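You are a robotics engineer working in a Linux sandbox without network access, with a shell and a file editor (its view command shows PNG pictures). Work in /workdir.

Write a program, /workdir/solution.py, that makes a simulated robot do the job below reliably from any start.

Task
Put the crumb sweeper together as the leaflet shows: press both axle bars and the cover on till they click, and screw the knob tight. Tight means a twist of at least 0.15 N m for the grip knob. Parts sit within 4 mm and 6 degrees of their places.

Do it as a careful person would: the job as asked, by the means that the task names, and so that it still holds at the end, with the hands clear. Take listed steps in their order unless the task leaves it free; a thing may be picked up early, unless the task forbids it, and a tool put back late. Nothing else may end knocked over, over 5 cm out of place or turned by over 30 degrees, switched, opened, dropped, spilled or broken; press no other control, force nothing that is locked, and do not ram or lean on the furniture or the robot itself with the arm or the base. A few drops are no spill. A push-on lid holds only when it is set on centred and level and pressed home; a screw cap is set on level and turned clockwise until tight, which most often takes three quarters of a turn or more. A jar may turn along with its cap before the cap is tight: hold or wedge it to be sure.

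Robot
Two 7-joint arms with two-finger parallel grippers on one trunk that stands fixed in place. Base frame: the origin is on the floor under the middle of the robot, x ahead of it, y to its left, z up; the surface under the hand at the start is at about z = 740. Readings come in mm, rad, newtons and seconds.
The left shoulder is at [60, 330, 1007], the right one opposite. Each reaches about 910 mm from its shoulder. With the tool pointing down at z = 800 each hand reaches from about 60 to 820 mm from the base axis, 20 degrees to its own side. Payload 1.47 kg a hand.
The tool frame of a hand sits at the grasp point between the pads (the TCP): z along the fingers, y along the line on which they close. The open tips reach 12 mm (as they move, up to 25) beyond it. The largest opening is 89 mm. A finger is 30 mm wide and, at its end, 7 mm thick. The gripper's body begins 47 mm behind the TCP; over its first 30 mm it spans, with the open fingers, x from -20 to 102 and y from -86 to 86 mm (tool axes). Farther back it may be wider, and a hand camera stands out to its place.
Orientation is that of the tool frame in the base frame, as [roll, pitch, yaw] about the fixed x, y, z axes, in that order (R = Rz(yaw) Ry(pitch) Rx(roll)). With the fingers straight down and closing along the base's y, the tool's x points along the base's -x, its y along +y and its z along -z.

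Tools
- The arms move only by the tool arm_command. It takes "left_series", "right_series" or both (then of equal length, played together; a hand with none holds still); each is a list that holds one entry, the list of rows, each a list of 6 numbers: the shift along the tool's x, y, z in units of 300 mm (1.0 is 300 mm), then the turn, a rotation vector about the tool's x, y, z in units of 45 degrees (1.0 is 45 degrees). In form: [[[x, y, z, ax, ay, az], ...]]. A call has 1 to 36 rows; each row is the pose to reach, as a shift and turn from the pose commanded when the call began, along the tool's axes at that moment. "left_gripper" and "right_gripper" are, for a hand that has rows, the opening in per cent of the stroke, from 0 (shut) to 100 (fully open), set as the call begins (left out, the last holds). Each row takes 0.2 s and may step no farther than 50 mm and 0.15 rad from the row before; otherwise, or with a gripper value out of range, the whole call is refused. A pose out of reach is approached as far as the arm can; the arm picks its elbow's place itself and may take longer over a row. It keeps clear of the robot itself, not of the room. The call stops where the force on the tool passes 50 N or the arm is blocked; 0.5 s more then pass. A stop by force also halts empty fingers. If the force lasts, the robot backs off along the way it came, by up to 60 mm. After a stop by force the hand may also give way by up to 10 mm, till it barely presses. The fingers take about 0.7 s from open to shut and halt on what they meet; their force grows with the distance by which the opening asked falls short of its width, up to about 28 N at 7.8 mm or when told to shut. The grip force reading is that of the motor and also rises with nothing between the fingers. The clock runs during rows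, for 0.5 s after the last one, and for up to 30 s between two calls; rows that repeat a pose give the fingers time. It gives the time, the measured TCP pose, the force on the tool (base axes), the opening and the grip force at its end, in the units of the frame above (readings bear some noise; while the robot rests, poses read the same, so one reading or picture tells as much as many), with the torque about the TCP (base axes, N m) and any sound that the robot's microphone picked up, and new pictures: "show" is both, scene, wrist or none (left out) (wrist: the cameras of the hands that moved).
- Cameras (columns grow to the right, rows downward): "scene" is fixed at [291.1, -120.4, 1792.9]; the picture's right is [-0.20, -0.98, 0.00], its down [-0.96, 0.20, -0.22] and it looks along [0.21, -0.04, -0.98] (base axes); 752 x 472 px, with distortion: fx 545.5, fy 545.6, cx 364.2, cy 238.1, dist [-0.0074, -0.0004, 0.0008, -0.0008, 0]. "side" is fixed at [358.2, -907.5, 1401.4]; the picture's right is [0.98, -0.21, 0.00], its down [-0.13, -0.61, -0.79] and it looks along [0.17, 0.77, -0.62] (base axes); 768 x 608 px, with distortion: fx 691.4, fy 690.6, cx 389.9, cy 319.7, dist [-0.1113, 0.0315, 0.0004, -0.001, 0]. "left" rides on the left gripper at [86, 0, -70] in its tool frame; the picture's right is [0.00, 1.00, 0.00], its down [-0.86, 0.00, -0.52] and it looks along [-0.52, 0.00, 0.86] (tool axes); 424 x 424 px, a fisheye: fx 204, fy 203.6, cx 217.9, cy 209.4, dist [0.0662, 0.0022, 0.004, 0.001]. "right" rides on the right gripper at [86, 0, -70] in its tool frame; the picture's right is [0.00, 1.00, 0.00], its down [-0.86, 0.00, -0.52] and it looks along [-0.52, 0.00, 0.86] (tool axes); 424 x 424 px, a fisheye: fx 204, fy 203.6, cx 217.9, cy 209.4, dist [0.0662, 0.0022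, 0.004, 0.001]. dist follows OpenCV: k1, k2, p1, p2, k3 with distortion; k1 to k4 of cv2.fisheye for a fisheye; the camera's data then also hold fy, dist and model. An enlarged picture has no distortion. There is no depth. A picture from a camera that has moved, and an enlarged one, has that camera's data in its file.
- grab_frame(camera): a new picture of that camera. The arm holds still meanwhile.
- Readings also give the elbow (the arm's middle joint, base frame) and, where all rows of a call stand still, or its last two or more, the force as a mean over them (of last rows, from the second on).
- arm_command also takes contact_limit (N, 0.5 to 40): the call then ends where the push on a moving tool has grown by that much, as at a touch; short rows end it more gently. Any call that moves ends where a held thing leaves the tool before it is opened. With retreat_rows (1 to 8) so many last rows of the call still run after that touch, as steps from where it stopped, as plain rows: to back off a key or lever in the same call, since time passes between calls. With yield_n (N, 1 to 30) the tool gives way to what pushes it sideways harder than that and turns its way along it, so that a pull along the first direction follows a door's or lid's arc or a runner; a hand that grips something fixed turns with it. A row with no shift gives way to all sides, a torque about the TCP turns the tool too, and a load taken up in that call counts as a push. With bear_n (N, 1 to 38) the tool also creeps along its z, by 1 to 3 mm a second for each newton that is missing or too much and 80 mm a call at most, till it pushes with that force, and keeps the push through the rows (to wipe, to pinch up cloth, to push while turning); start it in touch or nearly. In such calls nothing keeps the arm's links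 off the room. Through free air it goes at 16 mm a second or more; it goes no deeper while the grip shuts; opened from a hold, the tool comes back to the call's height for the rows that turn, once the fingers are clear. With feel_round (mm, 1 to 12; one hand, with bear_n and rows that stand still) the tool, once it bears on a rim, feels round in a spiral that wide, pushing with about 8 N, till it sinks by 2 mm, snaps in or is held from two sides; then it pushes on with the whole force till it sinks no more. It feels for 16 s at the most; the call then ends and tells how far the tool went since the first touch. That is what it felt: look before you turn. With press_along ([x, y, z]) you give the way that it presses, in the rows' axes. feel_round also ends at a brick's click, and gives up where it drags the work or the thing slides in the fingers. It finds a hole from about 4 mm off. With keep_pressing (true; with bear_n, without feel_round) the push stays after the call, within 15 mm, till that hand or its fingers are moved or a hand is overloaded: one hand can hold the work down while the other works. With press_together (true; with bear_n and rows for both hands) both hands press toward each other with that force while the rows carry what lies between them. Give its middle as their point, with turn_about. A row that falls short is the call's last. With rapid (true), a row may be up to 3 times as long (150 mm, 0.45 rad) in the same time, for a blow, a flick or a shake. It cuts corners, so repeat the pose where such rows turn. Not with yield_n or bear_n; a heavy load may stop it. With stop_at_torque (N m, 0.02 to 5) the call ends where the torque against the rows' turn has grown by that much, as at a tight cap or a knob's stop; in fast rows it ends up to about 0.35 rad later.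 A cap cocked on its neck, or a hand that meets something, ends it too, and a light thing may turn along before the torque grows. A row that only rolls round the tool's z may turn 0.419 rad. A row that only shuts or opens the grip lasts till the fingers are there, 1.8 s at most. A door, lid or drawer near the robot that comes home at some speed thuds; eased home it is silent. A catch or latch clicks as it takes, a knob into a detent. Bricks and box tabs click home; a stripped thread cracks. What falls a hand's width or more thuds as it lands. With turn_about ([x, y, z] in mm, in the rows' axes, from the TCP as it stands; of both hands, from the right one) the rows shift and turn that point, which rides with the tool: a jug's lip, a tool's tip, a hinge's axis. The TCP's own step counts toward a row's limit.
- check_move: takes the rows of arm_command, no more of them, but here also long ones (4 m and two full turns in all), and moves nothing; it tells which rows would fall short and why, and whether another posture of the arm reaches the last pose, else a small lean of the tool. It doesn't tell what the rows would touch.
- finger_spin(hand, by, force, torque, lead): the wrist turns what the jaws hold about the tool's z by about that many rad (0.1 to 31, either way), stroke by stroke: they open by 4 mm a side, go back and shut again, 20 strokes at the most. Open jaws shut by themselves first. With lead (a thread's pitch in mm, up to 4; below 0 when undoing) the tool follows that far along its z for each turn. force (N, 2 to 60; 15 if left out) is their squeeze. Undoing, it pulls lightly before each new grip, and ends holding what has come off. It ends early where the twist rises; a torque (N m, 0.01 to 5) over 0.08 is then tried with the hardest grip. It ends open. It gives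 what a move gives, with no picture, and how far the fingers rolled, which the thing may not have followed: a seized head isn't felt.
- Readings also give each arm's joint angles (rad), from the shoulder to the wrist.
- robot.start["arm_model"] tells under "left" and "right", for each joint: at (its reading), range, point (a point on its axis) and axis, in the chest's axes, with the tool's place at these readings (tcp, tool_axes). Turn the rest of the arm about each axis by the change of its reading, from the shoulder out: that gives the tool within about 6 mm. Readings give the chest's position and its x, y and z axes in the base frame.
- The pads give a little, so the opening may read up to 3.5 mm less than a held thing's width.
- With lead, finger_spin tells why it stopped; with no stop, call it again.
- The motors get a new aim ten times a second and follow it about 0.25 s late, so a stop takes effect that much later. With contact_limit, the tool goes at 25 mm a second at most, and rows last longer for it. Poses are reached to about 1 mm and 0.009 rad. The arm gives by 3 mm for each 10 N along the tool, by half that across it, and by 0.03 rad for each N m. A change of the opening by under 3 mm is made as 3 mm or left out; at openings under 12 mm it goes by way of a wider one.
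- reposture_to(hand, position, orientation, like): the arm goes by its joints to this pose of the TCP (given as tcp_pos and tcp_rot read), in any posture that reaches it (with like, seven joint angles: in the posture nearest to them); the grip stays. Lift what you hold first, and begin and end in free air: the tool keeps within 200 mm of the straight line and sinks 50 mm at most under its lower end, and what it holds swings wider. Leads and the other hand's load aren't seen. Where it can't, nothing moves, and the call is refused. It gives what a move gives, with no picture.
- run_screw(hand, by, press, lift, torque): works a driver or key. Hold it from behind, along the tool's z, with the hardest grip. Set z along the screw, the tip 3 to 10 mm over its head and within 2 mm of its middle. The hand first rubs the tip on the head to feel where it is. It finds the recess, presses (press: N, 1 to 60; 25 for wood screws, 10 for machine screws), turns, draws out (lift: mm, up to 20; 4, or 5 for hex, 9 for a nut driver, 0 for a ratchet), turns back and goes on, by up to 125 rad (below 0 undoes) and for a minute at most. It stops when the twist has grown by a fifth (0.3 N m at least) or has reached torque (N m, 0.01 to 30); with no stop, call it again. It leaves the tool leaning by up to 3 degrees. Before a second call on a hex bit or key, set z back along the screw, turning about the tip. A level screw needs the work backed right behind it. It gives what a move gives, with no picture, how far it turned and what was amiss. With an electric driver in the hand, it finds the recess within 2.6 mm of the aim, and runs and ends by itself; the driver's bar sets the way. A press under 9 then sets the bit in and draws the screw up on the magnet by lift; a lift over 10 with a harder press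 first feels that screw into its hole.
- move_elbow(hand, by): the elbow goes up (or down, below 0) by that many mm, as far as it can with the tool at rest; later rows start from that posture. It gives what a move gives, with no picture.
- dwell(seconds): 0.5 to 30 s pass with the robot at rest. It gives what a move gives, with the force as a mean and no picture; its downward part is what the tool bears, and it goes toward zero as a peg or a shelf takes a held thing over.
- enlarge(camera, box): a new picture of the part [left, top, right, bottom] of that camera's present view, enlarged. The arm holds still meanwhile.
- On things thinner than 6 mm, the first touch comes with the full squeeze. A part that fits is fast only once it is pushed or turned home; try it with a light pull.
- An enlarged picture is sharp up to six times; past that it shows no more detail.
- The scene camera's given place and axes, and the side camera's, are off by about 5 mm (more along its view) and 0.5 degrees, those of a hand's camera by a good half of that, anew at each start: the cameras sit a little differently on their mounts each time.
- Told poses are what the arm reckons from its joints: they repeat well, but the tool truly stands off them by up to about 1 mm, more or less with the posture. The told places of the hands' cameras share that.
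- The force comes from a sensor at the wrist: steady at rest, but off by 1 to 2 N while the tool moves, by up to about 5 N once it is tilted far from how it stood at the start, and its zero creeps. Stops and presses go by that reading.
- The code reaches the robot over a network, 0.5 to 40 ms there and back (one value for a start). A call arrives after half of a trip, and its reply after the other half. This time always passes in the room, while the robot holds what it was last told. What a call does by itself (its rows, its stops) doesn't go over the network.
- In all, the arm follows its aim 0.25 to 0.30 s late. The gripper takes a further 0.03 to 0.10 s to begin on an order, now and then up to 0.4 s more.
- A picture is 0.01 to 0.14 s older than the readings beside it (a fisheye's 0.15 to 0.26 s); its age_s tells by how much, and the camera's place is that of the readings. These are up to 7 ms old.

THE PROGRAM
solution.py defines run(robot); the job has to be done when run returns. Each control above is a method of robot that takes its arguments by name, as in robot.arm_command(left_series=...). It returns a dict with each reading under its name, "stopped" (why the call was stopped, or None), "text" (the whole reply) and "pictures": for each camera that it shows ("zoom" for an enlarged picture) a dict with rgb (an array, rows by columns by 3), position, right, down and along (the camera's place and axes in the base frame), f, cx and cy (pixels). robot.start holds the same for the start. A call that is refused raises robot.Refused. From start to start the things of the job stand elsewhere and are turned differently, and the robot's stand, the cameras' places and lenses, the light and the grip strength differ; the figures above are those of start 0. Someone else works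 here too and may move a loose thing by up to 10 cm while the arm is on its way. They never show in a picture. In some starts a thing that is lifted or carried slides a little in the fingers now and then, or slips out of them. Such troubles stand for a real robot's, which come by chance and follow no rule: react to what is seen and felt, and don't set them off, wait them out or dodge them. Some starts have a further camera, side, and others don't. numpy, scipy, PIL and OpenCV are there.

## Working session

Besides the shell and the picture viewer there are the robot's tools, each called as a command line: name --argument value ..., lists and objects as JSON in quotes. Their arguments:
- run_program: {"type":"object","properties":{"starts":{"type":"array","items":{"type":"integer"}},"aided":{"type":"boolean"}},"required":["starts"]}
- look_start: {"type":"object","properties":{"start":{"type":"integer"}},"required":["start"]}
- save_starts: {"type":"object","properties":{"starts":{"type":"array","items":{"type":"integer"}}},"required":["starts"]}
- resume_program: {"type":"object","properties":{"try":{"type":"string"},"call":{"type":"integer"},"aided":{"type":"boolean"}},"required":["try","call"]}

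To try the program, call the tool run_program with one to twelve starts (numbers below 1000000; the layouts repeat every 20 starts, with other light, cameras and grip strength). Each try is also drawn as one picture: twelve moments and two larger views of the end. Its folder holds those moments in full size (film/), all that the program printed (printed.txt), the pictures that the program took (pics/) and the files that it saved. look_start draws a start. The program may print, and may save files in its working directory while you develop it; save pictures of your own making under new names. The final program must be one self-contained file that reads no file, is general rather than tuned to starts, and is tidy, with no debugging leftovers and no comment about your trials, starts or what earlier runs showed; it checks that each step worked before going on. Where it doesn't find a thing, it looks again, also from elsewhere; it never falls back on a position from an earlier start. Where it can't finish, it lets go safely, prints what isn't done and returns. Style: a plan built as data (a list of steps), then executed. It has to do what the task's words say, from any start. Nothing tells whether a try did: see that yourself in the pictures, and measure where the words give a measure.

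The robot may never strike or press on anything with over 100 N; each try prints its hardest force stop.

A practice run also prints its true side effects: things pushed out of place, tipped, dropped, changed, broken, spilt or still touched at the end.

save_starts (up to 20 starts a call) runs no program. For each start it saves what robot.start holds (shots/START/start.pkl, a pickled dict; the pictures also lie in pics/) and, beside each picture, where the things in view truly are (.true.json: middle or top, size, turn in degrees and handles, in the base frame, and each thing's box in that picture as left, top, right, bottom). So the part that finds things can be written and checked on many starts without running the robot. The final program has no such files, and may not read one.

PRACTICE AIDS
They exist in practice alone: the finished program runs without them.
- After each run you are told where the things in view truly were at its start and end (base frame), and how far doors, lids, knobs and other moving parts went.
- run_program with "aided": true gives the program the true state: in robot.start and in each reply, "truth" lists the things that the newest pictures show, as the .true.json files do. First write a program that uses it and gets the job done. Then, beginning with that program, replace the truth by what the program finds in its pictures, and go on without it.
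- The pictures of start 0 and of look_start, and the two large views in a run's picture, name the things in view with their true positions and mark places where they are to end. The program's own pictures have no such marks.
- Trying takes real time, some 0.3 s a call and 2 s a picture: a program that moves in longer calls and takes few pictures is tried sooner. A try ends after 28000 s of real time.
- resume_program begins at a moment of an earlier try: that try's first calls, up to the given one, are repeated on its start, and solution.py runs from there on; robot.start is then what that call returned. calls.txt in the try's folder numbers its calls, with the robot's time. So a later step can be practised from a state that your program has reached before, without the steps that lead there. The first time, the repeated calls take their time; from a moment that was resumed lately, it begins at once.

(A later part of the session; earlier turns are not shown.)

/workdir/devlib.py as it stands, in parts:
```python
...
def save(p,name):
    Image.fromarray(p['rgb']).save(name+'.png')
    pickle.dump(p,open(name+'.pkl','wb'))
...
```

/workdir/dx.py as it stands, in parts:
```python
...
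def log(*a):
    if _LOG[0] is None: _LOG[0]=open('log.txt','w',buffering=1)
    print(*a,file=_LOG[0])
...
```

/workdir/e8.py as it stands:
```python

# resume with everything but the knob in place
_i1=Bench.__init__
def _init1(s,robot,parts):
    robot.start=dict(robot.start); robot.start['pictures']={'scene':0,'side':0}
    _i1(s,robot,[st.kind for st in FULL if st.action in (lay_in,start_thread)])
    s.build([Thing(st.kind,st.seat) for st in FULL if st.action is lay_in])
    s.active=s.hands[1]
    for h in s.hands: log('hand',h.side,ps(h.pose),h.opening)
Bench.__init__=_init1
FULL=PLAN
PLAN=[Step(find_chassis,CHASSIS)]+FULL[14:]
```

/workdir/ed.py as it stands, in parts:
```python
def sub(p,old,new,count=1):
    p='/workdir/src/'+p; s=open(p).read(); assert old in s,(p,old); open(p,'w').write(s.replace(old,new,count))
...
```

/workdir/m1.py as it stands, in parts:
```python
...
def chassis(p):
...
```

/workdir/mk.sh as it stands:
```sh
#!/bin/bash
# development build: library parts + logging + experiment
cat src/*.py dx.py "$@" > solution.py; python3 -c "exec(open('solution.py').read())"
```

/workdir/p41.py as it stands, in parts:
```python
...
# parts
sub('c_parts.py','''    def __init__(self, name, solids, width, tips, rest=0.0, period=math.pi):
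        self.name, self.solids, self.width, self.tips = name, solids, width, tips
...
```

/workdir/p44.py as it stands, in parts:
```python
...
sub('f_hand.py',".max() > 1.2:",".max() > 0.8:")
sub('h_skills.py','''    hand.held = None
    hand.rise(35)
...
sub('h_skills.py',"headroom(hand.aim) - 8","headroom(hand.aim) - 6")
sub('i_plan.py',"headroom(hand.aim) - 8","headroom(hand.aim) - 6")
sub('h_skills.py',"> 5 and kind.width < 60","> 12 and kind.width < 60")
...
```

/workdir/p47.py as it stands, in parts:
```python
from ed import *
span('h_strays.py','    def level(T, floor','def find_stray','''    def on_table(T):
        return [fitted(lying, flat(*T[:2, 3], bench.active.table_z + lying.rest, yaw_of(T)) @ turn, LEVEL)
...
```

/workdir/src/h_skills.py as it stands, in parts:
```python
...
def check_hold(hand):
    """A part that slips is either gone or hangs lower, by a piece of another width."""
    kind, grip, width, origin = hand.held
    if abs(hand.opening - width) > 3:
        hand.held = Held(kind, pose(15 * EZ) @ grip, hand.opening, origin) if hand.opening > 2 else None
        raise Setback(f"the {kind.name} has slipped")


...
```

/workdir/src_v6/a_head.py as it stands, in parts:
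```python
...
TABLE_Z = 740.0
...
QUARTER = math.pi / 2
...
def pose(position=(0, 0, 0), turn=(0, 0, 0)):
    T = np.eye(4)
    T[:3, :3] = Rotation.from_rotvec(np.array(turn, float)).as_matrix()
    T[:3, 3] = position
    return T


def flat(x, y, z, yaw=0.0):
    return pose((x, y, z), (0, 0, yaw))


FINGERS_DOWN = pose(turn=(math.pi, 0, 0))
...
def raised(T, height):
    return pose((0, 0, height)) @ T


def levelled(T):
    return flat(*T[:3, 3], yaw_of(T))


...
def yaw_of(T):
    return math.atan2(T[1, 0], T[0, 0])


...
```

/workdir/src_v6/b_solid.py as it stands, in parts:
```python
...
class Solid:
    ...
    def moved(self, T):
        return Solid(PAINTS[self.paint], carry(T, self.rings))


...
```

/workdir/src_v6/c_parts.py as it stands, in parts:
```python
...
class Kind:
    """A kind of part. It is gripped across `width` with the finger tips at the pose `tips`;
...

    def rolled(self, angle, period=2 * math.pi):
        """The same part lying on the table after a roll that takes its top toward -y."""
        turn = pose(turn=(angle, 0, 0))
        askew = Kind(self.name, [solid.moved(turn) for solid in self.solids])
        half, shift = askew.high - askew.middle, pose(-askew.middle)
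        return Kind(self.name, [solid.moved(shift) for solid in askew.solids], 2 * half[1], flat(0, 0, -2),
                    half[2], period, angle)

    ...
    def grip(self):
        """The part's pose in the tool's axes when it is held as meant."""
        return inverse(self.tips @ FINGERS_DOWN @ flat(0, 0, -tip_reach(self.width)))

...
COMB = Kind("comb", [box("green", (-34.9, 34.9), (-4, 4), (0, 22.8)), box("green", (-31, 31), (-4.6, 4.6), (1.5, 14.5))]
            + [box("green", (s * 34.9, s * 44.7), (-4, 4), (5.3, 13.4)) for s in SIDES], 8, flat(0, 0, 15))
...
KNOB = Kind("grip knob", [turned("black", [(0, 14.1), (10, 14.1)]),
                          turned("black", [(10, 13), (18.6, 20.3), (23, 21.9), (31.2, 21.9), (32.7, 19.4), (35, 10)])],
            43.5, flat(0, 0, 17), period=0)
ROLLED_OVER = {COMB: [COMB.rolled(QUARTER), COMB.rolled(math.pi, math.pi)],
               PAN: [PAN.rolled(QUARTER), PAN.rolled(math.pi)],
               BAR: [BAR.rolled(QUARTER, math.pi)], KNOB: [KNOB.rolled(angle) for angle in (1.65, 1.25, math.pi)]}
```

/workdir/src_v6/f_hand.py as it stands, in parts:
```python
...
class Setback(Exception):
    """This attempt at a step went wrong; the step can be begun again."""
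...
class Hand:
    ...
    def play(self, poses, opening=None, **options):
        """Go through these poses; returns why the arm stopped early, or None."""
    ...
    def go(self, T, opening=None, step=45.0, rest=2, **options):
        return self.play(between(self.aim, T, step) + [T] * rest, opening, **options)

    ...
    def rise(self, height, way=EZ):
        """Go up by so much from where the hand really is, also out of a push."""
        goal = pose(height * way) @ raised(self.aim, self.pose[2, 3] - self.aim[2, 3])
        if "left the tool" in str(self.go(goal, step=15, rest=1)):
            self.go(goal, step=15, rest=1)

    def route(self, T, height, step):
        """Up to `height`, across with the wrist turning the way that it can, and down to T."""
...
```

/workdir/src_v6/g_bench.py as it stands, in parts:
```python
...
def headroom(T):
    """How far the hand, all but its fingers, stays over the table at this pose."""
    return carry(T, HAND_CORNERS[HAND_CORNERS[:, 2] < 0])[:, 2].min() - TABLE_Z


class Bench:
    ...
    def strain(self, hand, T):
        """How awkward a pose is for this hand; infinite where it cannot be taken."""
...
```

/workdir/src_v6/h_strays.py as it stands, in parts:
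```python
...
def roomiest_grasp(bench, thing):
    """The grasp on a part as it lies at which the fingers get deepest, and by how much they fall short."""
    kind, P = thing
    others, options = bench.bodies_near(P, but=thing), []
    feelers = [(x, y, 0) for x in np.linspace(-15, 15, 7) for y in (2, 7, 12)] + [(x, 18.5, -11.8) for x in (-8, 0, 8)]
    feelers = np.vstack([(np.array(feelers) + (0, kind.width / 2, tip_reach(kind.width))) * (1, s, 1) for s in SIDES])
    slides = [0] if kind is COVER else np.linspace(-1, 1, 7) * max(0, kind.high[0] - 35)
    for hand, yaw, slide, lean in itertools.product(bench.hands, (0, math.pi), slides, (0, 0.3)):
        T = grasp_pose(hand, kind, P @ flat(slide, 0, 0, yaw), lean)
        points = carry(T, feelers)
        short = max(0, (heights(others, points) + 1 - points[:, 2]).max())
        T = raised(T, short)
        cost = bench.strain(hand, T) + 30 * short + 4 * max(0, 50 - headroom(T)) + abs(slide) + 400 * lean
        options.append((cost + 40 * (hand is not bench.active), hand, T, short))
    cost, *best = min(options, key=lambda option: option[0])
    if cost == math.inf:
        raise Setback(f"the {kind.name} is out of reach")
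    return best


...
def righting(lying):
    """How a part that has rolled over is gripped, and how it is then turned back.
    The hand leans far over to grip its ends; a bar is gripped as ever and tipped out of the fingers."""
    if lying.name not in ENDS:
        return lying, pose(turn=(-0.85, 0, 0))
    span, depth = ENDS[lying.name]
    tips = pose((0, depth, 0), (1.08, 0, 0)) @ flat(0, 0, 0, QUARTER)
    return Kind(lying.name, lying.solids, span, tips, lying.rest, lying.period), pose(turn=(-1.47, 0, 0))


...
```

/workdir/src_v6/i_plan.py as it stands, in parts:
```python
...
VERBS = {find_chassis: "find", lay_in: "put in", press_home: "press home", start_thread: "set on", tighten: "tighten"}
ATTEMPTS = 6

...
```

resume_program --try "036_start200" --call 279

```text
start 200: the program ran to its end; ended at 415 s after 3 calls; force stops 0; side effects: none; picture: runs/038_start200/film.png
truly, at the start (base frame, mm): sweeper chassis middle [493.0, -165.0, 754.0], turned -91.0 degrees; wheel axle middle [690.0, 103.0, 749.0], turned -71.0 degrees; brush roller middle [585.0, -147.0, 752.0], turned 24.0 degrees; crumb pan middle [665.0, -32.0, 752.0], turned 97.0 degrees; wheel axle middle [425.0, 76.0, 749.0], turned 136.0 degrees; brush roller middle [350.0, -64.0, 752.0], turned 148.0 degrees; crumb pan middle [471.0, -18.0, 752.0], turned 61.0 degrees; brush comb middle [436.0, 179.0, 751.0], turned 179.0 degrees; axle bar middle [397.0, -250.0, 745.0], turned -95.0 degrees; axle bar middle [673.0, -215.0, 745.0], turned -84.0 degrees; sweeper cover middle [571.0, -444.0, 762.0], turned 131.0 degrees; grip knob middle [332.0, -155.0, 757.0], turned 62.0 degrees
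truly, at the end (base frame, mm): sweeper chassis middle [502.0, -162.0, 754.0], turned -91.0 degrees; wheel axle middle [499.0, -239.0, 749.0], turned -91.0 degrees; brush roller middle [500.0, -181.0, 752.0], turned 89.0 degrees; crumb pan middle [500.0, -210.0, 755.0], turned 89.0 degrees; wheel axle middle [503.0, -85.0, 749.0], turned 89.0 degrees; brush roller middle [502.0, -143.0, 752.0], turned 89.0 degrees; crumb pan middle [503.0, -114.0, 755.0], turned 89.0 degrees; brush comb middle [501.0, -162.0, 758.0], turned 89.0 degrees; axle bar middle [461.0, -161.0, 765.0], turned -91.0 degrees; axle bar middle [543.0, -163.0, 765.0], turned -91.0 degrees; sweeper cover middle [502.0, -162.0, 778.0], turned 89.0 degrees; grip knob middle [284.0, -232.0, 757.0], turned -120.0 degrees; toothpick pot middle [380.0, 665.0, 770.0], turned -90.0 degrees; soy sauce cruet middle [420.0, 750.0, 783.0], turned -90.0 degrees; white dish middle [585.0, 595.0, 748.0], turned -90.0 degrees; vinegar cruet middle [510.0, 745.0, 783.0], turned -90.0 degrees
{'stopped': 'stopped in row 5 (right hand): the held thing left the tool; the commanded pose is now the measured one', 'right_tcp_pos': [374.4, -157.9, 843.0], 'right_tcp_rot': [-3.136, 0.002, 0.592], 'right_contact_force': [0.4, 0.8, -0.4], 'right_torque': [-0.12, 0.08, 0.0], 'right_opening': 4.4, 'right_grasp_force': 3.7, 'right_joint angles': [0.831, -0.169, -0.337, 2.609, -0.079, 0.695, -0.035], 'right_elbow': [71.9, -342.1, 1304.0], "right joints allow a turn about the tool's z of": [3.142, -3.665]}
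0.0 [374.5, -157.8, 843.0]
0.0 [374.5, -157.8, 843.1]
```

```bash
cd /workdir; python3 - <<'E'
from ed import *
sub('c_parts.py','''    def rolled(self, angle, period=2 * math.pi):''','''    def rolled(self, angle, period=2 * math.pi, width=None, tips=flat(0, 0, -2)):''')
sub('c_parts.py','''        return Kind(self.name, [solid.moved(shift) for solid in askew.solids], 2 * half[1], flat(0, 0, -2),
                    half[2], period, angle)''','''        return Kind(self.name, [solid.moved(shift) for solid in askew.solids], width or 2 * half[1], tips,
                    half[2], period, angle)''')
sub('c_parts.py','''ROLLED_OVER = {COMB''','''KNOB_ON_ITS_HEAD = KNOB.rolled(math.pi, period=0, width=28.2, tips=flat(0, 0, 8))
ROLLED_OVER = {COMB''')
sub('c_parts.py','''KNOB: [KNOB.rolled(angle) for angle in (1.65, 1.25, math.pi)]}''','''KNOB: [KNOB.rolled(1.65), KNOB.rolled(1.25), KNOB_ON_ITS_HEAD]}''')
sub('h_strays.py','''    tips = pose((0, depth, 0), (1.08, 0, 0)) @ flat(0, 0, 0, QUARTER)
''','''    spot = (0, depth + 4, -2) if lying is KNOB_ON_ITS_HEAD else (0, depth, 0)
    tips = pose(spot, (1.08, 0, 0)) @ flat(0, 0, 0, QUARTER)
''')
sub('h_strays.py','''    for hand, yaw, slide, lean in itertools.product(bench.hands, (0, math.pi), slides, (0, 0.3)):
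''','''    yaws = (0, math.pi) if kind.period else np.arange(8) * QUARTER / 2
    for hand, yaw, slide, lean in itertools.product(bench.hands, yaws, slides, (0, 0.3)):
''')
sub('h_skills.py','''    if abs(hand.opening - width) > 3:
        hand.held =''','''    if abs(hand.opening - width) > 3:
        hand.play([hand.aim] * 2)  # the fingers may still be closing
        hand.held =''')
E
./mk.sh e8.py
```

```text
(no output)
```

resume_program --try "036_start219" --call 260

```text
start 219: the program ran to its end; ended at 791 s after 200 calls; force stops 0; side effects: none; picture: runs/039_start219/film.png
truly, at the start (base frame, mm): sweeper chassis middle [564.0, -151.0, 754.0], turned 90.0 degrees; wheel axle middle [256.0, 107.0, 749.0], turned -1.0 degrees; brush roller middle [603.0, 15.0, 752.0], turned -29.0 degrees; crumb pan middle [694.0, 156.0, 752.0], turned 65.0 degrees; wheel axle middle [515.0, 77.0, 749.0], turned 157.0 degrees; brush roller middle [424.0, 225.0, 752.0], turned 83.0 degrees; crumb pan middle [549.0, 176.0, 752.0], turned 34.0 degrees; brush comb middle [395.0, 91.0, 751.0], turned 161.0 degrees; axle bar middle [318.0, -99.0, 745.0], turned -88.0 degrees; axle bar middle [267.0, -90.0, 745.0], turned -103.0 degrees; sweeper cover middle [413.0, -155.0, 762.0], turned 97.0 degrees; grip knob middle [391.0, -372.0, 757.0], turned -2.0 degrees; leaflet middle [808.0, -110.0, 873.0], turned -93.0 degrees
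truly, at the end (base frame, mm): sweeper chassis middle [571.0, -146.0, 754.0], turned 89.0 degrees; sweeper cover middle [571.0, -146.0, 778.0], turned 89.0 degrees; grip knob middle [571.0, -146.0, 806.0], turned 172.0 degrees; white dish middle [535.0, 745.0, 748.0], turned -90.0 degrees; toothpick pot middle [330.0, 815.0, 770.0], turned -90.0 degrees; tasting cup middle [305.0, -840.0, 757.0], turned -90.0 degrees; funnel lid middle [395.0, -850.0, 748.0], turned -90.0 degrees; filter disc middle [490.0, -855.0, 767.0], turned -90.0 degrees; soy sauce cruet middle [370.0, 900.0, 783.0], turned -90.0 degrees
set on the grip knob: the grip knob is not where it was
set on the grip knob: the grip knob is not where it was
The sweeper is put together and its knob is tight.
```

```bash
cd /workdir; cut -c1-175 runs/039_start219/log.txt | grep -v "fit measure_\|fit look \|pic " | sed -n 5,85p | sed 's/ T \[[^]]*\]//; s/ q7.*//'
```

```text
== PICK grip knob right lean 0
#4 398s travel<approach<pick r [530.70 -308.80 830.80] yaw 0.11 tilt 0.24 F [0.3 0.4 0.1] o 61.0
      fit fit_on_table [546.56 -309.11 740.00] yaw 1.30 tilt 0.00 sup 0.43 n 81
SETBACK the grip knob is not where it was
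#6 400s rise<free_hand<run r [531.30 -309.00 860.90] yaw 0.11 tilt 0.21 F [ 0.4  0.4 -0.2] o 61.0
#7 404s travel<park<use r [380.40 -519.90 1000.10] yaw -60.10 tilt 0.25 F [ 0.1  0.4 -0.1] o 61.0
#10 408s travel<approach<look_round r [516.80 -383.70 869.70] yaw 24.24 tilt 0.18 F [0.  0.2 0. ] o 40.0
#12 410s travel<approach<look_round r [468.10 -274.00 869.90] yaw 24.24 tilt 0.18 F [ 0.2  0.  -0.1] o 40.0
STRAY grip knob ('rolled2', '[540.56 -308.19 757.38] yaw -124.72 tilt 0.00', 'room 33') truth None
#14 426s travel<approach<take_up r [540.50 -308.60 840.00] yaw 10.20 tilt 0.03 F [0.  0.5 0.1] o 35.9
#15 427s take_up<recover<fetch r [540.60 -309.30 811.80] yaw 10.20 tilt 0.12 F [0.1 0.3 0. ] o 35.9
#16 429s lower<grasp<take_up r [540.20 -308.20 790.10] yaw 10.20 tilt 0.03 F [0.3 0.2 0. ] o 35.9
#17 430s grip<grasp<take_up r [540.30 -308.20 790.40] yaw 10.20 tilt 0.03 F [0.5 0.4 0.7] o 29.6
#18 432s grasp<take_up<recover r [540.20 -308.30 810.10] yaw 10.20 tilt 0.03 F [-0.3  0.  -0.4] o 29.6
#19 444s travel<convey<set_down r [419.90 -300.50 815.90] yaw -0.11 tilt 0.12 F [0.2 0.5 0. ] o 29.6
#20 446s lower<set_down<set_aside r [419.70 -300.30 790.60] yaw 0.00 tilt 0.12 F [0.3 0.4 0.5] o 29.6
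#21 448s grip<release<set_down r [419.70 -300.30 790.60] yaw 0.00 tilt 0.12 F [0.2 0.3 0.3] o 35.5
#22 449s rise<release<set_down r [419.60 -299.50 825.50] yaw 0.00 tilt 0.12 F [0.2 0.2 0.3] o 35.5
== PICK grip knob right lean 0
#23 454s travel<approach<pick r [419.80 -310.80 815.90] yaw 89.90 tilt 61.88 F [0.2 0.2 0.4] o 61.4
      fit fit_on_table [420.73 -299.74 757.34] yaw -4.66 tilt 0.00 sup 0.91 n 70
#25 456s pick<pick<stand_up r [419.50 -310.70 793.90] yaw 85.20 tilt 61.99 F [0.5 0.1 0.4] o 61.4
      fit fit_on_table [420.60 -299.72 757.35] yaw -0.25 tilt 0.00 sup 0.89 n 75
#27 456s pick<pick<stand_up r [420.50 -310.60 790.10] yaw 89.50 tilt 61.88 F [0.3 0.1 0.2] o 61.4
#28 458s lower<grasp<pick r [420.60 -310.20 766.20] yaw 89.44 tilt 61.88 F [0.1 0.1 0.3] o 61.4
#29 460s grip<grasp<pick r [420.40 -310.10 766.20] yaw 89.44 tilt 61.88 F [-0.1  0.   0.5] o 43.3
#30 461s grasp<pick<pick r [420.50 -310.50 786.00] yaw 89.44 tilt 61.88 F [0.2 0.  0. ] o 43.3
#31 465s travel<convey<set_down r [420.80 -292.00 799.50] yaw 89.73 tilt 22.29 F [ 0.2  0.2 -0.1] o 43.3
#32 468s lower<set_down<stand_up r [420.60 -291.80 773.20] yaw 89.73 tilt 22.29 F [0.2 0.1 1. ] o 43.3
#33 469s grip<release<set_down r [420.50 -291.80 773.20] yaw 89.73 tilt 22.29 F [0.1 0.2 0.2] o 49.2
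#34 470s rise<release<set_down r [420.70 -278.40 805.90] yaw 89.73 tilt 22.29 F [ 0.1  0.2 -0.1] o 49.2
== PICK grip knob right lean 0
#35 474s travel<approach<pick r [420.10 -313.80 818.40] yaw 90.41 tilt 61.71 F [0.2 0.  0.5] o 61.0
      fit fit_on_table [421.83 -288.45 761.98] yaw -0.32 tilt 0.00 sup 0.42 n 84
SETBACK the grip knob is not where it was
#37 476s rise<free_hand<run r [420.20 -314.10 847.80] yaw 90.41 tilt 61.71 F [0.3 0.1 0.1] o 61.0
#38 483s travel<park<use r [381.10 -520.20 1000.00] yaw -59.99 tilt 0.03 F [0.1 0.4 0. ] o 61.0
#41 487s travel<approach<look_round r [397.00 -365.30 869.50] yaw 22.80 tilt 0.15 F [0.2 0.2 0. ] o 40.0
#43 489s travel<approach<look_round r [350.10 -254.70 870.10] yaw 22.69 tilt 0.24 F [0.4 0.2 0. ] o 40.0
STRAY grip knob ('rolled1', '[421.55 -287.46 761.90] yaw -1.03 tilt 0.00', 'room 78') truth None
#45 514s travel<approach<take_up r [422.20 -288.10 834.00] yaw -1.09 tilt 0.03 F [0.3 0.4 0.1] o 49.2
#46 515s take_up<recover<fetch r [421.80 -287.10 819.50] yaw -1.09 tilt 0.12 F [0.2 0.4 0.3] o 49.2
#47 518s lower<grasp<take_up r [421.50 -287.20 783.70] yaw -0.97 tilt 0.12 F [0.  0.3 0.2] o 49.2
#48 519s grip<grasp<take_up r [421.50 -287.20 783.90] yaw -0.97 tilt 0.12 F [0.1 0.3 0.3] o 39.2
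#49 520s grasp<take_up<recover r [422.00 -287.40 803.90] yaw -0.97 tilt 0.03 F [ 0.2  0.3 -0.2] o 39.2
#50 525s travel<convey<set_down r [439.90 -300.10 809.20] yaw 0.00 tilt 0.25 F [0.4 0.3 0. ] o 39.2
#51 528s lower<set_down<set_aside r [440.30 -299.90 783.80] yaw 0.00 tilt 0.25 F [0.2 0.1 0.1] o 38.9
#52 529s grip<release<set_down r [440.30 -299.90 783.70] yaw 0.00 tilt 0.25 F [0.3 0.3 0.2] o 44.8
#53 530s rise<release<set_down r [439.40 -300.10 818.70] yaw 0.00 tilt 0.15 F [ 0.   0.2 -0.1] o 44.8
== PICK grip knob right lean 0
#54 536s travel<approach<pick r [440.00 -314.40 822.80] yaw 90.07 tilt 62.11 F [0.1 0.1 0.4] o 62.2
      fit fit_on_table [440.04 -300.68 761.90] yaw 0.05 tilt 0.00 sup 0.99 n 95
#56 537s pick<pick<stand_up r [439.80 -315.40 803.10] yaw 90.07 tilt 62.11 F [0.2 0.3 0.6] o 62.2
      fit fit_on_table [439.89 -300.72 761.91] yaw -0.29 tilt 0.00 sup 1.00 n 104
#58 538s pick<pick<stand_up r [439.80 -315.40 799.40] yaw 89.61 tilt 61.99 F [0.2 0.1 0.4] o 62.2
#59 540s lower<grasp<pick r [440.40 -315.60 772.70] yaw 89.61 tilt 61.99 F [0.2 0.  0.5] o 62.2
#60 542s grip<grasp<pick r [439.50 -315.50 772.90] yaw 89.61 tilt 61.99 F [0.3 0.2 0.3] o 42.9
#61 543s grasp<pick<pick r [439.80 -315.50 793.10] yaw 89.61 tilt 61.99 F [ 0.2  0.1 -0.3] o 42.9
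#62 547s travel<convey<set_down r [439.70 -290.60 800.80] yaw 89.78 tilt 22.29 F [0.4 0.  0. ] o 42.9
#63 550s lower<set_down<stand_up r [439.70 -290.60 775.70] yaw 89.78 tilt 22.29 F [0.2 0.4 0.9] o 42.9
#64 551s grip<release<set_down r [439.70 -291.70 775.40] yaw 89.78 tilt 22.29 F [0.  0.1 0.2] o 48.8
#65 552s rise<release<set_down r [440.50 -277.80 807.40] yaw 89.78 tilt 22.29 F [0.3 0.2 0.1] o 48.8
#66 559s travel<park<use r [380.70 -519.10 999.80] yaw -60.10 tilt 0.32 F [0.1 0.2 0.1] o 48.8
#69 562s travel<approach<look_round r [393.80 -382.40 870.30] yaw 7.91 tilt 0.19 F [0.3 0.2 0.2] o 39.6
#71 564s travel<approach<look_round r [377.10 -262.90 870.30] yaw 7.91 tilt 0.15 F [ 0.1 -0.1  0.2] o 39.6
STRAY grip knob ('up', '[439.17 -308.00 757.28] yaw 137.00 tilt 0.00', 'room 79') truth None
== PICK grip knob right lean 0
#73 583s travel<approach<pick r [439.50 -308.30 830.80] yaw 2.29 tilt 0.15 F [0.1 0.4 0.1] o 61.4
      fit fit_on_table [439.30 -307.98 739.81] yaw 1.11 tilt 0.00 sup 1.00 n 78
#75 584s pick<pick<fetch r [438.90 -307.70 806.30] yaw 1.32 tilt 0.19 F [0.3 0.2 0.4] o 61.4
      fit fit_on_table [439.29 -308.32 739.80] yaw 2.52 tilt 0.00 sup 0.96 n 89
#77 585s pick<pick<fetch r [439.10 -308.70 802.20] yaw 2.29 tilt 0.15 F [0.2 0.2 0.5] o 61.4
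#78 587s lower<grasp<pick r [439.00 -308.40 779.70] yaw 2.29 tilt 0.19 F [0.1 0.2 0.2] o 61.4
#79 589s grip<grasp<pick r [439.00 -308.40 779.70] yaw 2.29 tilt 0.19 F [0.2 0.2 0.2] o 43.3
#80 590s grasp<pick<pick r [439.40 -308.70 800.20] yaw 2.29 tilt 0.19 F [ 0.3  0.3 -0.3] o 43.3
#81 594s travel<convey<put_in r [569.40 -146.00 869.30] yaw -0.69 tilt 0.09 F [ 0.1  0.1 -0.2] o 43.3
#83 595s put_in<start_thread<run r [570.20 -145.90 869.50] yaw -0.69 tilt 0.09 F [ 0.2  0.1 -0.1] o 43.3
#84 596s put_in<start_thread<run r [569.80 -146.00 843.90] yaw -0.69 tilt 0.09 F [0.2 0.1 0. ] o 43.3
#86 598s settle<put_in<start_thread r [568.80 -145.80 843.80] yaw -0.69 tilt 0.09 F [0.3 0.3 0.2] o 43.3
#87 600s lower<put_in<start_thread r [569.10 -145.90 835.30] yaw -0.69 tilt 0.02 F [0.9 0.7 0.8] o 43.3
#88 601s bear<put_in<start_thread r [569.10 -145.90 835.30] yaw -0.69 tilt 0.12 F [-1.4  0.2  4.5] o 43.3
```

resume_program --try "036_start200" --call 279

```text
start 200: the program ran to its end; ended at 1080 s after 287 calls; force stops 0; side effects: none; picture: runs/040_start200/film.png
truly, at the start (base frame, mm): sweeper chassis middle [493.0, -165.0, 754.0], turned -91.0 degrees; wheel axle middle [690.0, 103.0, 749.0], turned -71.0 degrees; brush roller middle [585.0, -147.0, 752.0], turned 24.0 degrees; crumb pan middle [665.0, -32.0, 752.0], turned 97.0 degrees; wheel axle middle [425.0, 76.0, 749.0], turned 136.0 degrees; brush roller middle [350.0, -64.0, 752.0], turned 148.0 degrees; crumb pan middle [471.0, -18.0, 752.0], turned 61.0 degrees; brush comb middle [436.0, 179.0, 751.0], turned 179.0 degrees; axle bar middle [397.0, -250.0, 745.0], turned -95.0 degrees; axle bar middle [673.0, -215.0, 745.0], turned -84.0 degrees; sweeper cover middle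 [571.0, -444.0, 762.0], turned 131.0 degrees; grip knob middle [332.0, -155.0, 757.0], turned 62.0 degrees
truly, at the end (base frame, mm): sweeper chassis middle [502.0, -162.0, 754.0], turned -92.0 degrees; wheel axle middle [505.0, -86.0, 749.0], turned 88.0 degrees; sweeper cover middle [502.0, -162.0, 778.0], turned 88.0 degrees; grip knob middle [502.0, -162.0, 806.0], turned -65.0 degrees; toothpick pot middle [380.0, 665.0, 770.0], turned -90.0 degrees; soy sauce cruet middle [420.0, 750.0, 783.0], turned -90.0 degrees; white dish middle [585.0, 595.0, 748.0], turned -90.0 degrees; vinegar cruet middle [510.0, 745.0, 783.0], turned -90.0 degrees
set on the grip knob: the grip knob is not to be seen
set on the grip knob: the grip knob is not where it was
set on the grip knob: the grip knob is not where it was
The sweeper is put together and its knob is tight.
```

```bash
cd /workdir; cut -c1-175 runs/040_start200/log.txt | grep "SETBACK\|STRAY\|SURVEY\|== PICK\|fit_on_table\|look_round \|overviews \|grip<grasp\|SHORT" | head -90 | sed 's/ T \[[^]]*\]//; s/ q7.*//; s/ F \[[^]]*\]//'; grep -h "STRAY grip knob" runs/0[0-3]*/log.txt | cut -d"'" -f2 | sort | uniq -c; sed -n '/^class PlanView/,/^def broad_patch/p' solution.py
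```

```text
SURVEY [498.86 -162.73 740.00] yaw 88.79 tilt 0.00 []
#8 432s travel<approach<look_round l [540.70 256.90 869.80] yaw 0.11 tilt 0.09 o 40.0
#10 434s travel<approach<look_round l [539.80 376.50 870.20] yaw 0.11 tilt 0.09 o 40.0
STRAY grip knob None truth None
#20 471s travel<approach<look_round l [712.00 254.30 870.20] yaw 0.11 tilt 0.09 o 40.0
#22 473s travel<approach<look_round l [711.30 374.30 870.10] yaw 0.17 tilt 0.15 o 40.0
STRAY grip knob None truth None
#24 497s travel<approach<look_round l [515.60 254.30 869.60] yaw -0.29 tilt 0.03 o 40.0
#26 499s travel<approach<look_round l [515.80 374.50 869.90] yaw -0.11 tilt 0.09 o 40.0
STRAY grip knob None truth None
#29 517s park<use<overviews l [380.00 520.30 1000.20] yaw 60.10 tilt 0.09 o 40.0
#30 520s park<use<overviews l [380.10 520.00 1000.00] yaw 60.22 tilt 0.12 o 40.0
SURVEY [498.90 -162.73 740.00] yaw 88.76 tilt 0.00 []
SETBACK the grip knob is not to be seen
#55 571s travel<approach<look_round l [542.10 256.50 870.40] yaw 0.17 tilt 0.07 o 40.0
#57 573s travel<approach<look_round l [541.20 376.60 870.60] yaw 0.11 tilt 0.07 o 40.0
STRAY grip knob None truth None
#67 614s travel<approach<look_round l [708.70 254.30 870.30] yaw 0.11 tilt 0.19 o 40.0
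#69 616s travel<approach<look_round l [709.20 374.30 870.30] yaw 0.11 tilt 0.19 o 40.0
STRAY grip knob None truth None
#71 635s travel<approach<look_round l [516.00 253.70 869.90] yaw -0.69 tilt 0.09 o 40.0
#73 638s travel<approach<look_round l [516.90 374.30 869.60] yaw -0.69 tilt 0.09 o 40.0
STRAY grip knob None truth None
#76 658s park<use<overviews l [379.50 520.40 999.40] yaw 59.99 tilt 0.12 o 40.0
#77 661s park<use<overviews l [380.10 519.70 999.80] yaw 59.99 tilt 0.09 o 40.0
#80 668s travel<approach<look_round r [515.10 -195.80 869.30] yaw -1.32 tilt 0.31 o 39.2
#82 671s travel<approach<look_round r [518.60 -76.50 869.70] yaw -1.32 tilt 0.39 o 39.2
STRAY grip knob None truth None
SURVEY [498.90 -162.71 740.00] yaw 88.75 tilt 0.00 [('knob', 348, -566)]
== PICK grip knob right lean 0
      fit fit_on_table [355.44 -574.56 739.60] yaw -46.87 tilt 0.00 sup 0.47 n 79
SETBACK the grip knob is not where it was
#93 697s travel<approach<look_round r [277.80 -580.80 860.00] yaw -44.92 tilt 0.15 o 40.0
#95 699s travel<approach<look_round r [362.50 -495.50 860.20] yaw -44.92 tilt 0.15 o 40.4
STRAY grip knob ('rolled2', '[349.21 -571.07 757.17] yaw -137.36 tilt 0.00', 'room 295') truth None
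#100 710s grip<grasp<take_up r [349.20 -571.00 790.10] yaw -47.21 tilt 0.03 o 29.2
== PICK grip knob right lean 0
      fit fit_on_table [636.30 -304.30 757.11] yaw 2.67 tilt 0.00 sup 0.87 n 68
      fit fit_on_table [636.48 -304.02 757.12] yaw 5.15 tilt 0.00 sup 0.82 n 77
#112 742s grip<grasp<pick r [637.50 -315.10 766.40] yaw 95.63 tilt 62.22 o 43.6
== PICK grip knob right lean 0
      fit fit_on_table [636.66 -291.64 761.75] yaw 13.65 tilt 0.00 sup 0.45 n 87
SETBACK the grip knob is not where it was
#122 767s park<use<overviews r [380.10 -519.30 999.90] yaw -60.22 tilt 0.25 o 61.2
#123 769s park<use<overviews r [379.70 -519.90 999.60] yaw -60.22 tilt 0.15 o 61.2
#126 772s travel<approach<look_round r [585.60 -341.10 869.70] yaw -12.09 tilt 0.29 o 40.4
#128 774s travel<approach<look_round r [611.10 -224.20 870.20] yaw -12.20 tilt 0.29 o 40.4
STRAY grip knob ('rolled1', '[636.35 -289.76 761.72] yaw 11.98 tilt 0.00', 'room 65') truth None
#133 796s grip<grasp<take_up r [636.20 -290.10 783.80] yaw 11.97 tilt 0.23 o 39.2
== PICK grip knob right lean 0
      fit fit_on_table [635.40 -300.20 761.70] yaw -3.41 tilt 0.00 sup 0.95 n 101
      fit fit_on_table [635.15 -300.25 761.69] yaw -4.54 tilt 0.00 sup 0.96 n 106
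#145 818s grip<grasp<pick r [633.80 -314.90 772.50] yaw 85.60 tilt 61.94 o 43.6
#154 839s travel<approach<look_round r [613.30 -378.70 869.40] yaw 14.38 tilt 0.09 o 40.0
#156 841s travel<approach<look_round r [582.90 -262.40 869.90] yaw 14.38 tilt 0.09 o 40.0
STRAY grip knob ('up', '[633.74 -308.45 757.07] yaw 146.90 tilt 0.00', 'room 76') truth None
== PICK grip knob right lean 0
      fit fit_on_table [634.20 -308.35 739.60] yaw 11.21 tilt 0.00 sup 0.97 n 78
      fit fit_on_table [634.78 -308.45 739.61] yaw 9.47 tilt 0.00 sup 0.90 n 91
#164 872s grip<grasp<pick r [634.30 -308.00 779.60] yaw 9.68 tilt 0.23 o 44.0
     10 STRAY grip knob None truth ([374.0, 34.0, 760.0], 72)
      4 STRAY grip knob None truth ([397.0, 28.0, 760.0], 71)
      2 rolled0
      2 rolled1
      2 rolled2
      7 up
class PlanView:
    """A picture spread out on the table and sorted into shades."""

    def __init__(self, view):
        self.view = view
        pixels = view.project(PLAN_POINTS)
        rays = unit(PLAN_POINTS - view.eye)
        seen = view.shows(pixels) & (rays[..., 2] < -0.5)
        seen[seen] = np.isinf(first_hits(view.hides, view.eye, rays[seen])[0])
        self.seen = seen
        blur = max(0.5, 0.4 * PLAN_STEP / view.mm_per_pixel(np.median(PLAN_POINTS[seen], 0)))
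        rgb = view.sample(pixels, cv2.GaussianBlur(view.rgb.astype(np.float32), (0, 0), blur)) + 6
        colour = np.log(np.dstack([rgb.mean(2), rgb[..., 0] / rgb[..., 1], rgb[..., 2] / rgb[..., 1]]))
        lit = seen & (colour[..., 0] > 3.7)
        bins = np.arange(-0.25, 0.15, 0.01)
        counts = np.histogram2d(*colour[lit & WORK_AREA, 1:].T, [bins, bins])[0]
        hue = bins[np.array(np.unravel_index(cv2.GaussianBlur(counts, (0, 0), 1.5).argmax(), counts.shape))] + 0.005
        bare = lit & (np.abs(colour[..., 1:] - hue).max(2) < 0.04)
        sums = cv2.blur(np.dstack([colour[..., 0] * bare, bare]), (75, 75))
        usual = np.median(colour[bare, 0]) if bare.any() else 4.6
        colour[..., 0] -= (sums[..., 0] + 0.02 * usual) / (sums[..., 1] + 0.02)
        colour[..., 1:] -= hue
        self.maps = {shade: (seen & np.any([cv2.inRange(colour, *b) for b in bounds], 0)).astype(np.float32)
                     for shade, bounds in SHADES.items()}

    def candidates(self, kind, allowed):
        """Poses at which the shades lie as they do on the part and on the table around it."""
        best, angle = np.zeros((2, *allowed.shape), np.float32)
        for yaw in np.arange(0, kind.period or 0.01, min(0.2, 8 / kind.high[0])):
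            shares = [cv2.filter2D(self.maps[shade], -1, mask / mask.sum(), borderType=cv2.BORDER_CONSTANT)
                      for shade, mask in stencils(kind, yaw).items()]
            score = np.prod(np.maximum(shares, 0), 0) ** (2 / len(shares)) * allowed
            angle[score > best] = yaw
            best = np.maximum(best, score)
        for _ in range(4):
            spot = np.unravel_index(best.argmax(), best.shape)
            if best[spot] < 0.25:
                return
            T = flat(*PLAN_POINTS[spot][:2], TABLE_Z + kind.rest, angle[spot])
            yield T, best[spot]
            best[kind.gap(T, PLAN_POINTS) < 12] = 0

    def find(self, kind, allowed):
        """Poses of such parts, the surest first."""
        found = []
        for T, score in self.candidates(kind, allowed):
            T = search(self.view, kind.solids, T, (14, 14, 0, 0, 0, 0.2 if kind.period else 0))
            fit = refine(self.view, kind.solids, T, LEVEL)
            if fit.support > 0.5 and score * fit.support > 0.25:
                found.append((score * fit.support, fit.pose))
        return [T for _, T in sorted(found, key=lambda f: -f[0])]

    def agreement(self, solids, T, others):
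        """How well the shades bear out a body at T: the share of its least matching shade."""
        near = np.linalg.norm(PLAN_POINTS - T[:3, 3], axis=-1) < 160
        eye, rays = self.view.eye, unit(PLAN_POINTS[near] - self.view.eye)
        reach, paint, _ = first_hits([(solids, T)], eye, rays)
        shown = (reach < first_hits([*others, *self.view.hides], eye, rays)[0]) & self.seen[near]
        areas = {shade: shown & (SHADE_OF[paint] == shade) for shade in SHADES}
        return min((self.maps[shade][near][area].mean() for shade, area in areas.items()
                    if area.sum() > 0.2 * shown.sum()), default=0.0)

    def patches(self, kind, bodies, margin):
        """Patches of the part's colour that lie `margin` clear of that colour on the known bodies;
        each as a pose along it."""
        shade, known = SHADE_OF[kind.solids[0].paint], np.zeros(self.seen.shape, np.uint8)
        eye = self.view.eye
        known[self.seen] = SHADE_OF[first_hits(bodies, eye, unit(PLAN_POINTS[self.seen] - eye))[1]] == shade
        clear = cv2.distanceTransform(1 - known, cv2.DIST_L2, 3) > margin / PLAN_STEP
        odd = self.maps[shade].astype(np.uint8) * clear
        odd = cv2.morphologyEx(cv2.morphologyEx(odd, cv2.MORPH_CLOSE, np.ones((3, 3))), cv2.MORPH_OPEN, np.ones((3, 3)))
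        count, labels, stats, _ = cv2.connectedComponentsWithStats(odd)
        usual = stencils(kind, 0.0)[shade].sum()
        for label in sorted(range(1, count), key=lambda label: -stats[label, cv2.CC_STAT_AREA]):
            if 0.25 < stats[label, cv2.CC_STAT_AREA] / usual < 5 and WORK_AREA[labels == label].any():
                cells = PLAN_POINTS[labels == label]
                along = np.linalg.eigh(np.cov(cells[:, :2].T))[1][:, 1]
                yield flat(*cells.mean(0), math.atan2(along[1], along[0]))

    def leaflet(self):
        """Outline of the standing leaflet as it covers the plan."""
        return broad_patch(self.maps["white"] * (PLAN_POINTS[..., 0] >= 560))

    def table(self):
        return broad_patch(self.maps["table"])


def broad_patch(mask):
```

View /workdir/runs/040_start200/film.png

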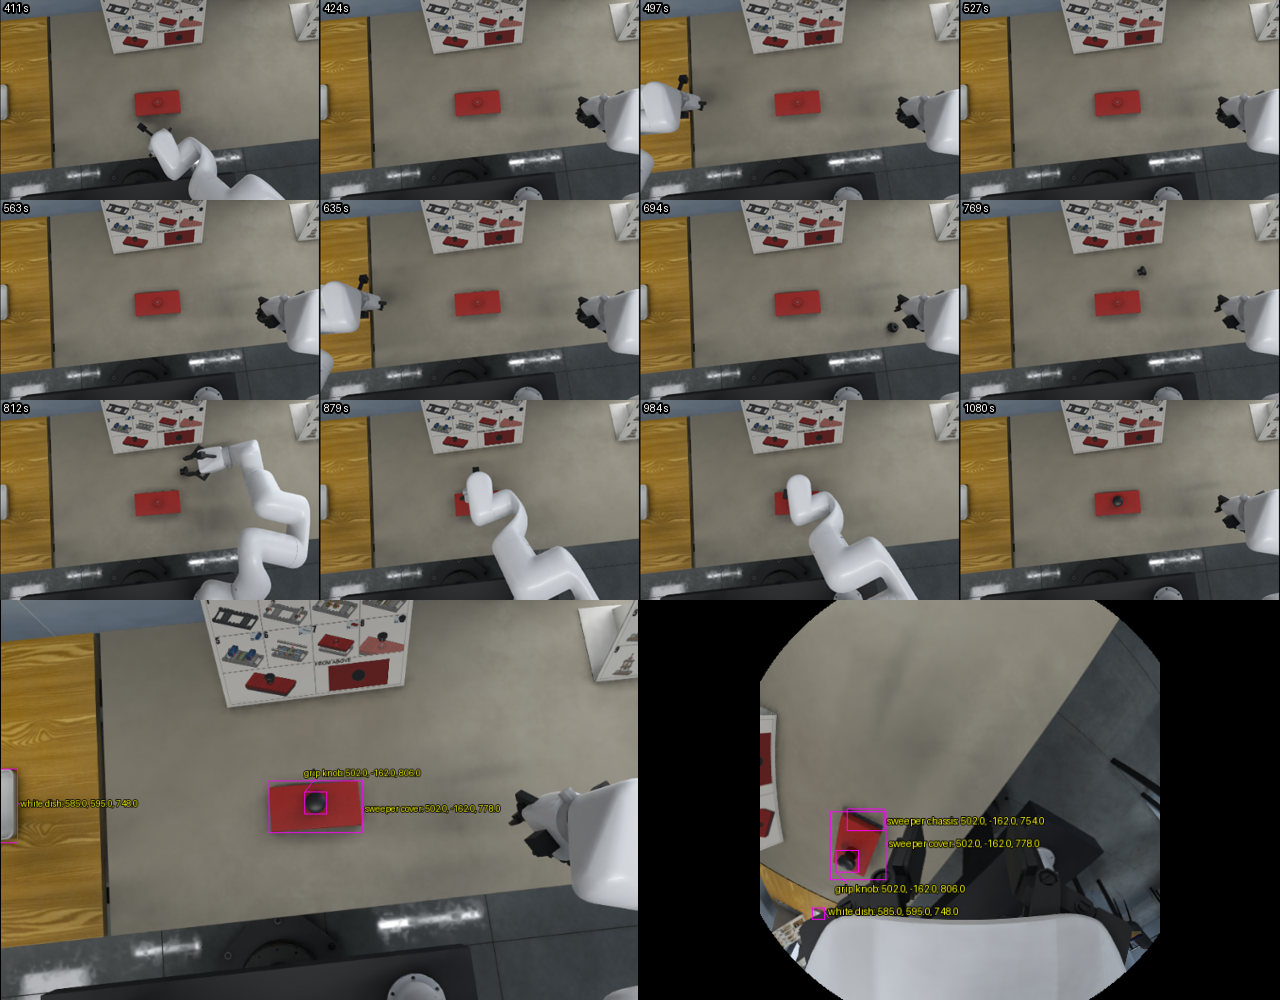

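```bash
cd /workdir; head -12 runs/040_start200/log.txt | cut -c1-170; ls runs/040_start200/pics | grep png | head -30 | tr '\n' ' '
```

```text
hand left [380.90 519.80 1000.70] yaw 60.22 tilt 0.12 0.0
hand right [499.50 -163.70 872.20] yaw -1.49 tilt 0.03 43.6
#1 418s travel<park<use r [379.60 -519.90 999.60] yaw -60.22 tilt 0.45 F [ 1.3  0.7 -0.1] T [-0.09  0.2  -0.01] o 43.6 q7 0.78
#2 pic scene overviews<survey<find_chassis
#3 pic side overviews<survey<find_chassis
SURVEY [498.86 -162.73 740.00] yaw 88.79 tilt 0.00 []
#4 pic scene overviews<find_stray<recover
#5 pic side overviews<find_stray<recover
#6 428s travel<overviews<find_stray l [429.80 219.50 959.80] yaw 89.78 tilt 0.17 F [ 0.1 -0.1 -0.1] T [ 0.03  0.   -0.01] o 40.0 q7 1.53
#7 pic left look<overviews<find_stray
      fit look [430.45 220.30 958.52] yaw 89.84 tilt 0.18 sup 0.98 n 149
#8 432s travel<approach<look_round l [540.70 256.90 869.80] yaw 0.11 tilt 0.09 F [-0.1 -0.2  0. ] T [ 0.07 -0.02 -0.01] o 40.0 q7 0.37
321_scene.png 322_side.png 323_scene.png 324_side.png 326_left.png 328_left.png 330_left.png 334_right.png 336_right.png 339_left.png 341_left.png 343_left.png 346_left.png 348_left.png 354_right.png 356_scene.png 357_side.png 359_left.png 362_right.png 364_right.png 367_left.png 371_right.png 374_scene.png 375_side.png 377_left.png 379_left.png 381_left.png 385_right.png 387_right.png 390_left.png 
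```

```bash
cd /workdir; python3 - <<'E'
from ed import *
sub('c_parts.py','[KNOB.rolled(1.65), KNOB.rolled(1.25), KNOB_ON_ITS_HEAD]','[KNOB.rolled(1.25), KNOB.rolled(1.65), KNOB_ON_ITS_HEAD]')
sub('i_plan.py','ATTEMPTS = 6','ATTEMPTS = 9')
E
ls runs/036_start191/pics | grep png | sed 's/.png//' | awk -F_ '$1>170 && $1<330' | tr '\n' ' '
```

```text
174_left 176_left 178_left 181_left 184_left 190_left 194_left 200_left 208_left 214_left 222_left 229_left 242_scene 243_side 245_left 247_left 249_left 251_left 258_left 261_left 268_left 274_left 286_right 288_right 295_right 298_right 305_right 316_right 318_right 324_right 327_right 
```

```bash
cd /workdir; python3 -c "
from PIL import Image
L=(184,190,194,200,222,229,258,261)
W=Image.new('RGB',(424*4,424*2))
for i,n in enumerate(L): W.paste(Image.open(f'runs/036_start191/pics/{n}_left.png').convert('RGB'),((i%4)*424,(i//4)*424))
W.save('mk2.png')
"
```

```text
(no output)
```

View /workdir/mk2.png

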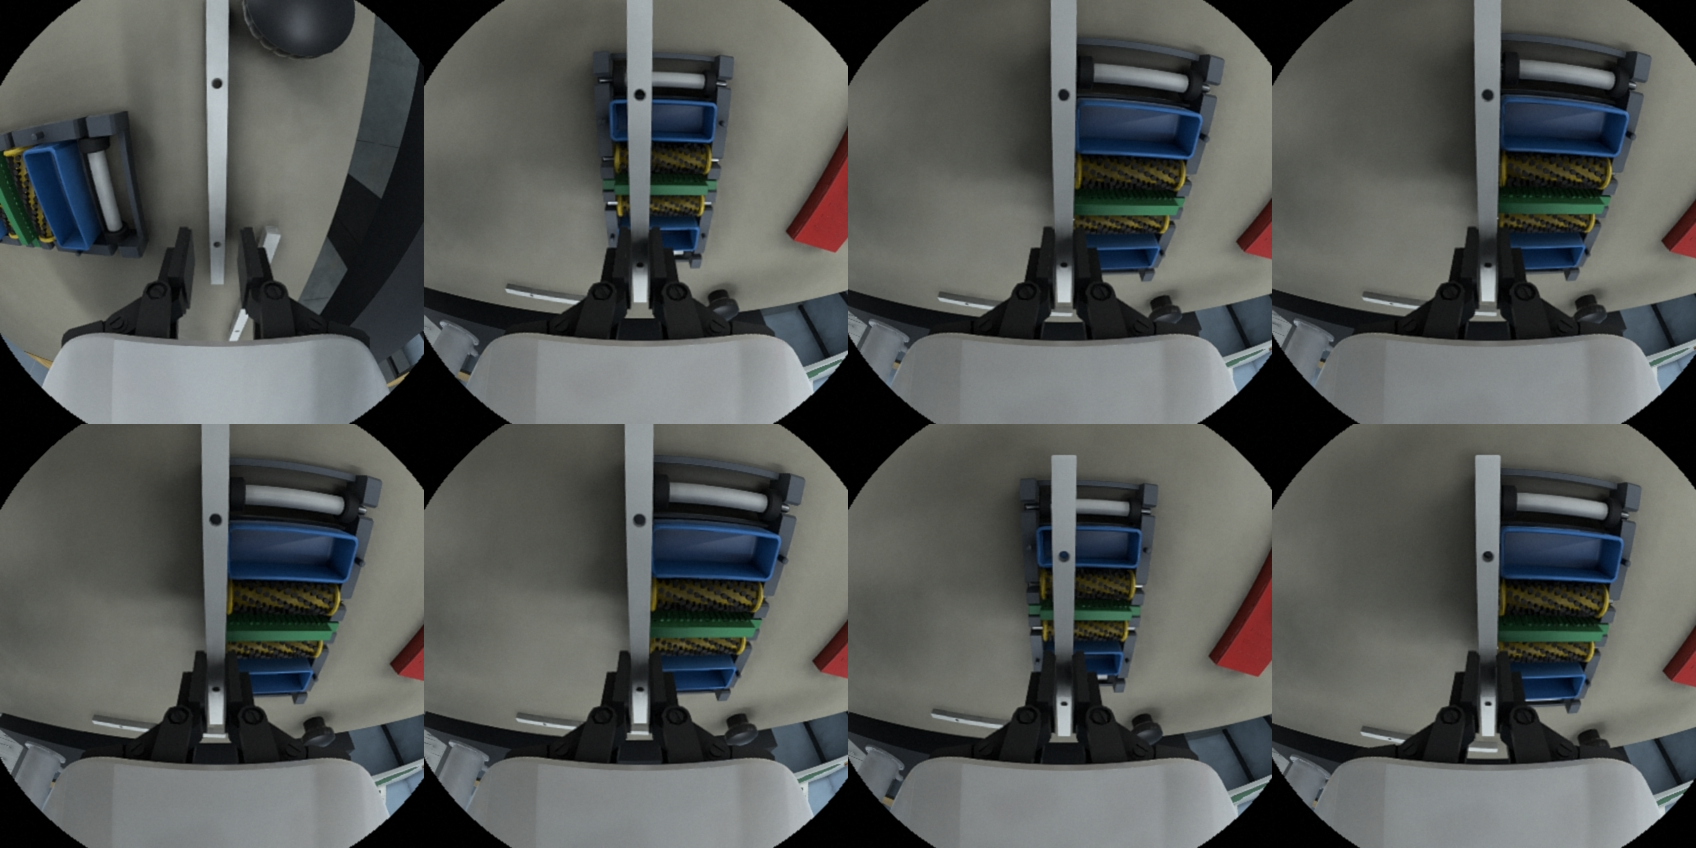

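```bash
cd /workdir; cat > e10.py <<'E'

# the knob is let go once while it is carried
import random
_done=[]
_f0=fetch
def fetch(bench,kind,seat):
    hand=_f0(bench,kind,seat)
    if kind is KNOB and not _done:
        _done.append(1); rnd=random.Random(int(abs(bench.chassis[0,3]*1000)))
        goal=raised(flat(*bench.chassis[:2,3],0,yaw_of(hand.aim))@FINGERS_DOWN,869)
        path=hand.route(goal,TABLE_Z+92,22); k=max(2,int(len(path)*rnd.uniform(.25,.8)))
        tilt=rnd.choice([0,0.5,-0.5,0.8])
        hand.play(path[:k])
        if tilt:
            ax=hand.aim[:3,1]; c=hand.aim[:3,3]; U=raised(pose(c,tilt*ax)@pose(-c)@hand.aim,25)
            if bench.strain(hand,U)<math.inf and headroom(U)>55: hand.go(U)
            hand.grip(70)
        else:
            hand.play(path[k:k+3] or path[-1:],70)
        hand.held=None; hand.rise(20); hand.go(levelled(hand.aim)@FINGERS_DOWN)
        log('DROPPED',k,len(path),tilt); raise Setback('injected')
    return hand
E
./mk.sh e10.py
```

```text
(no output)
```

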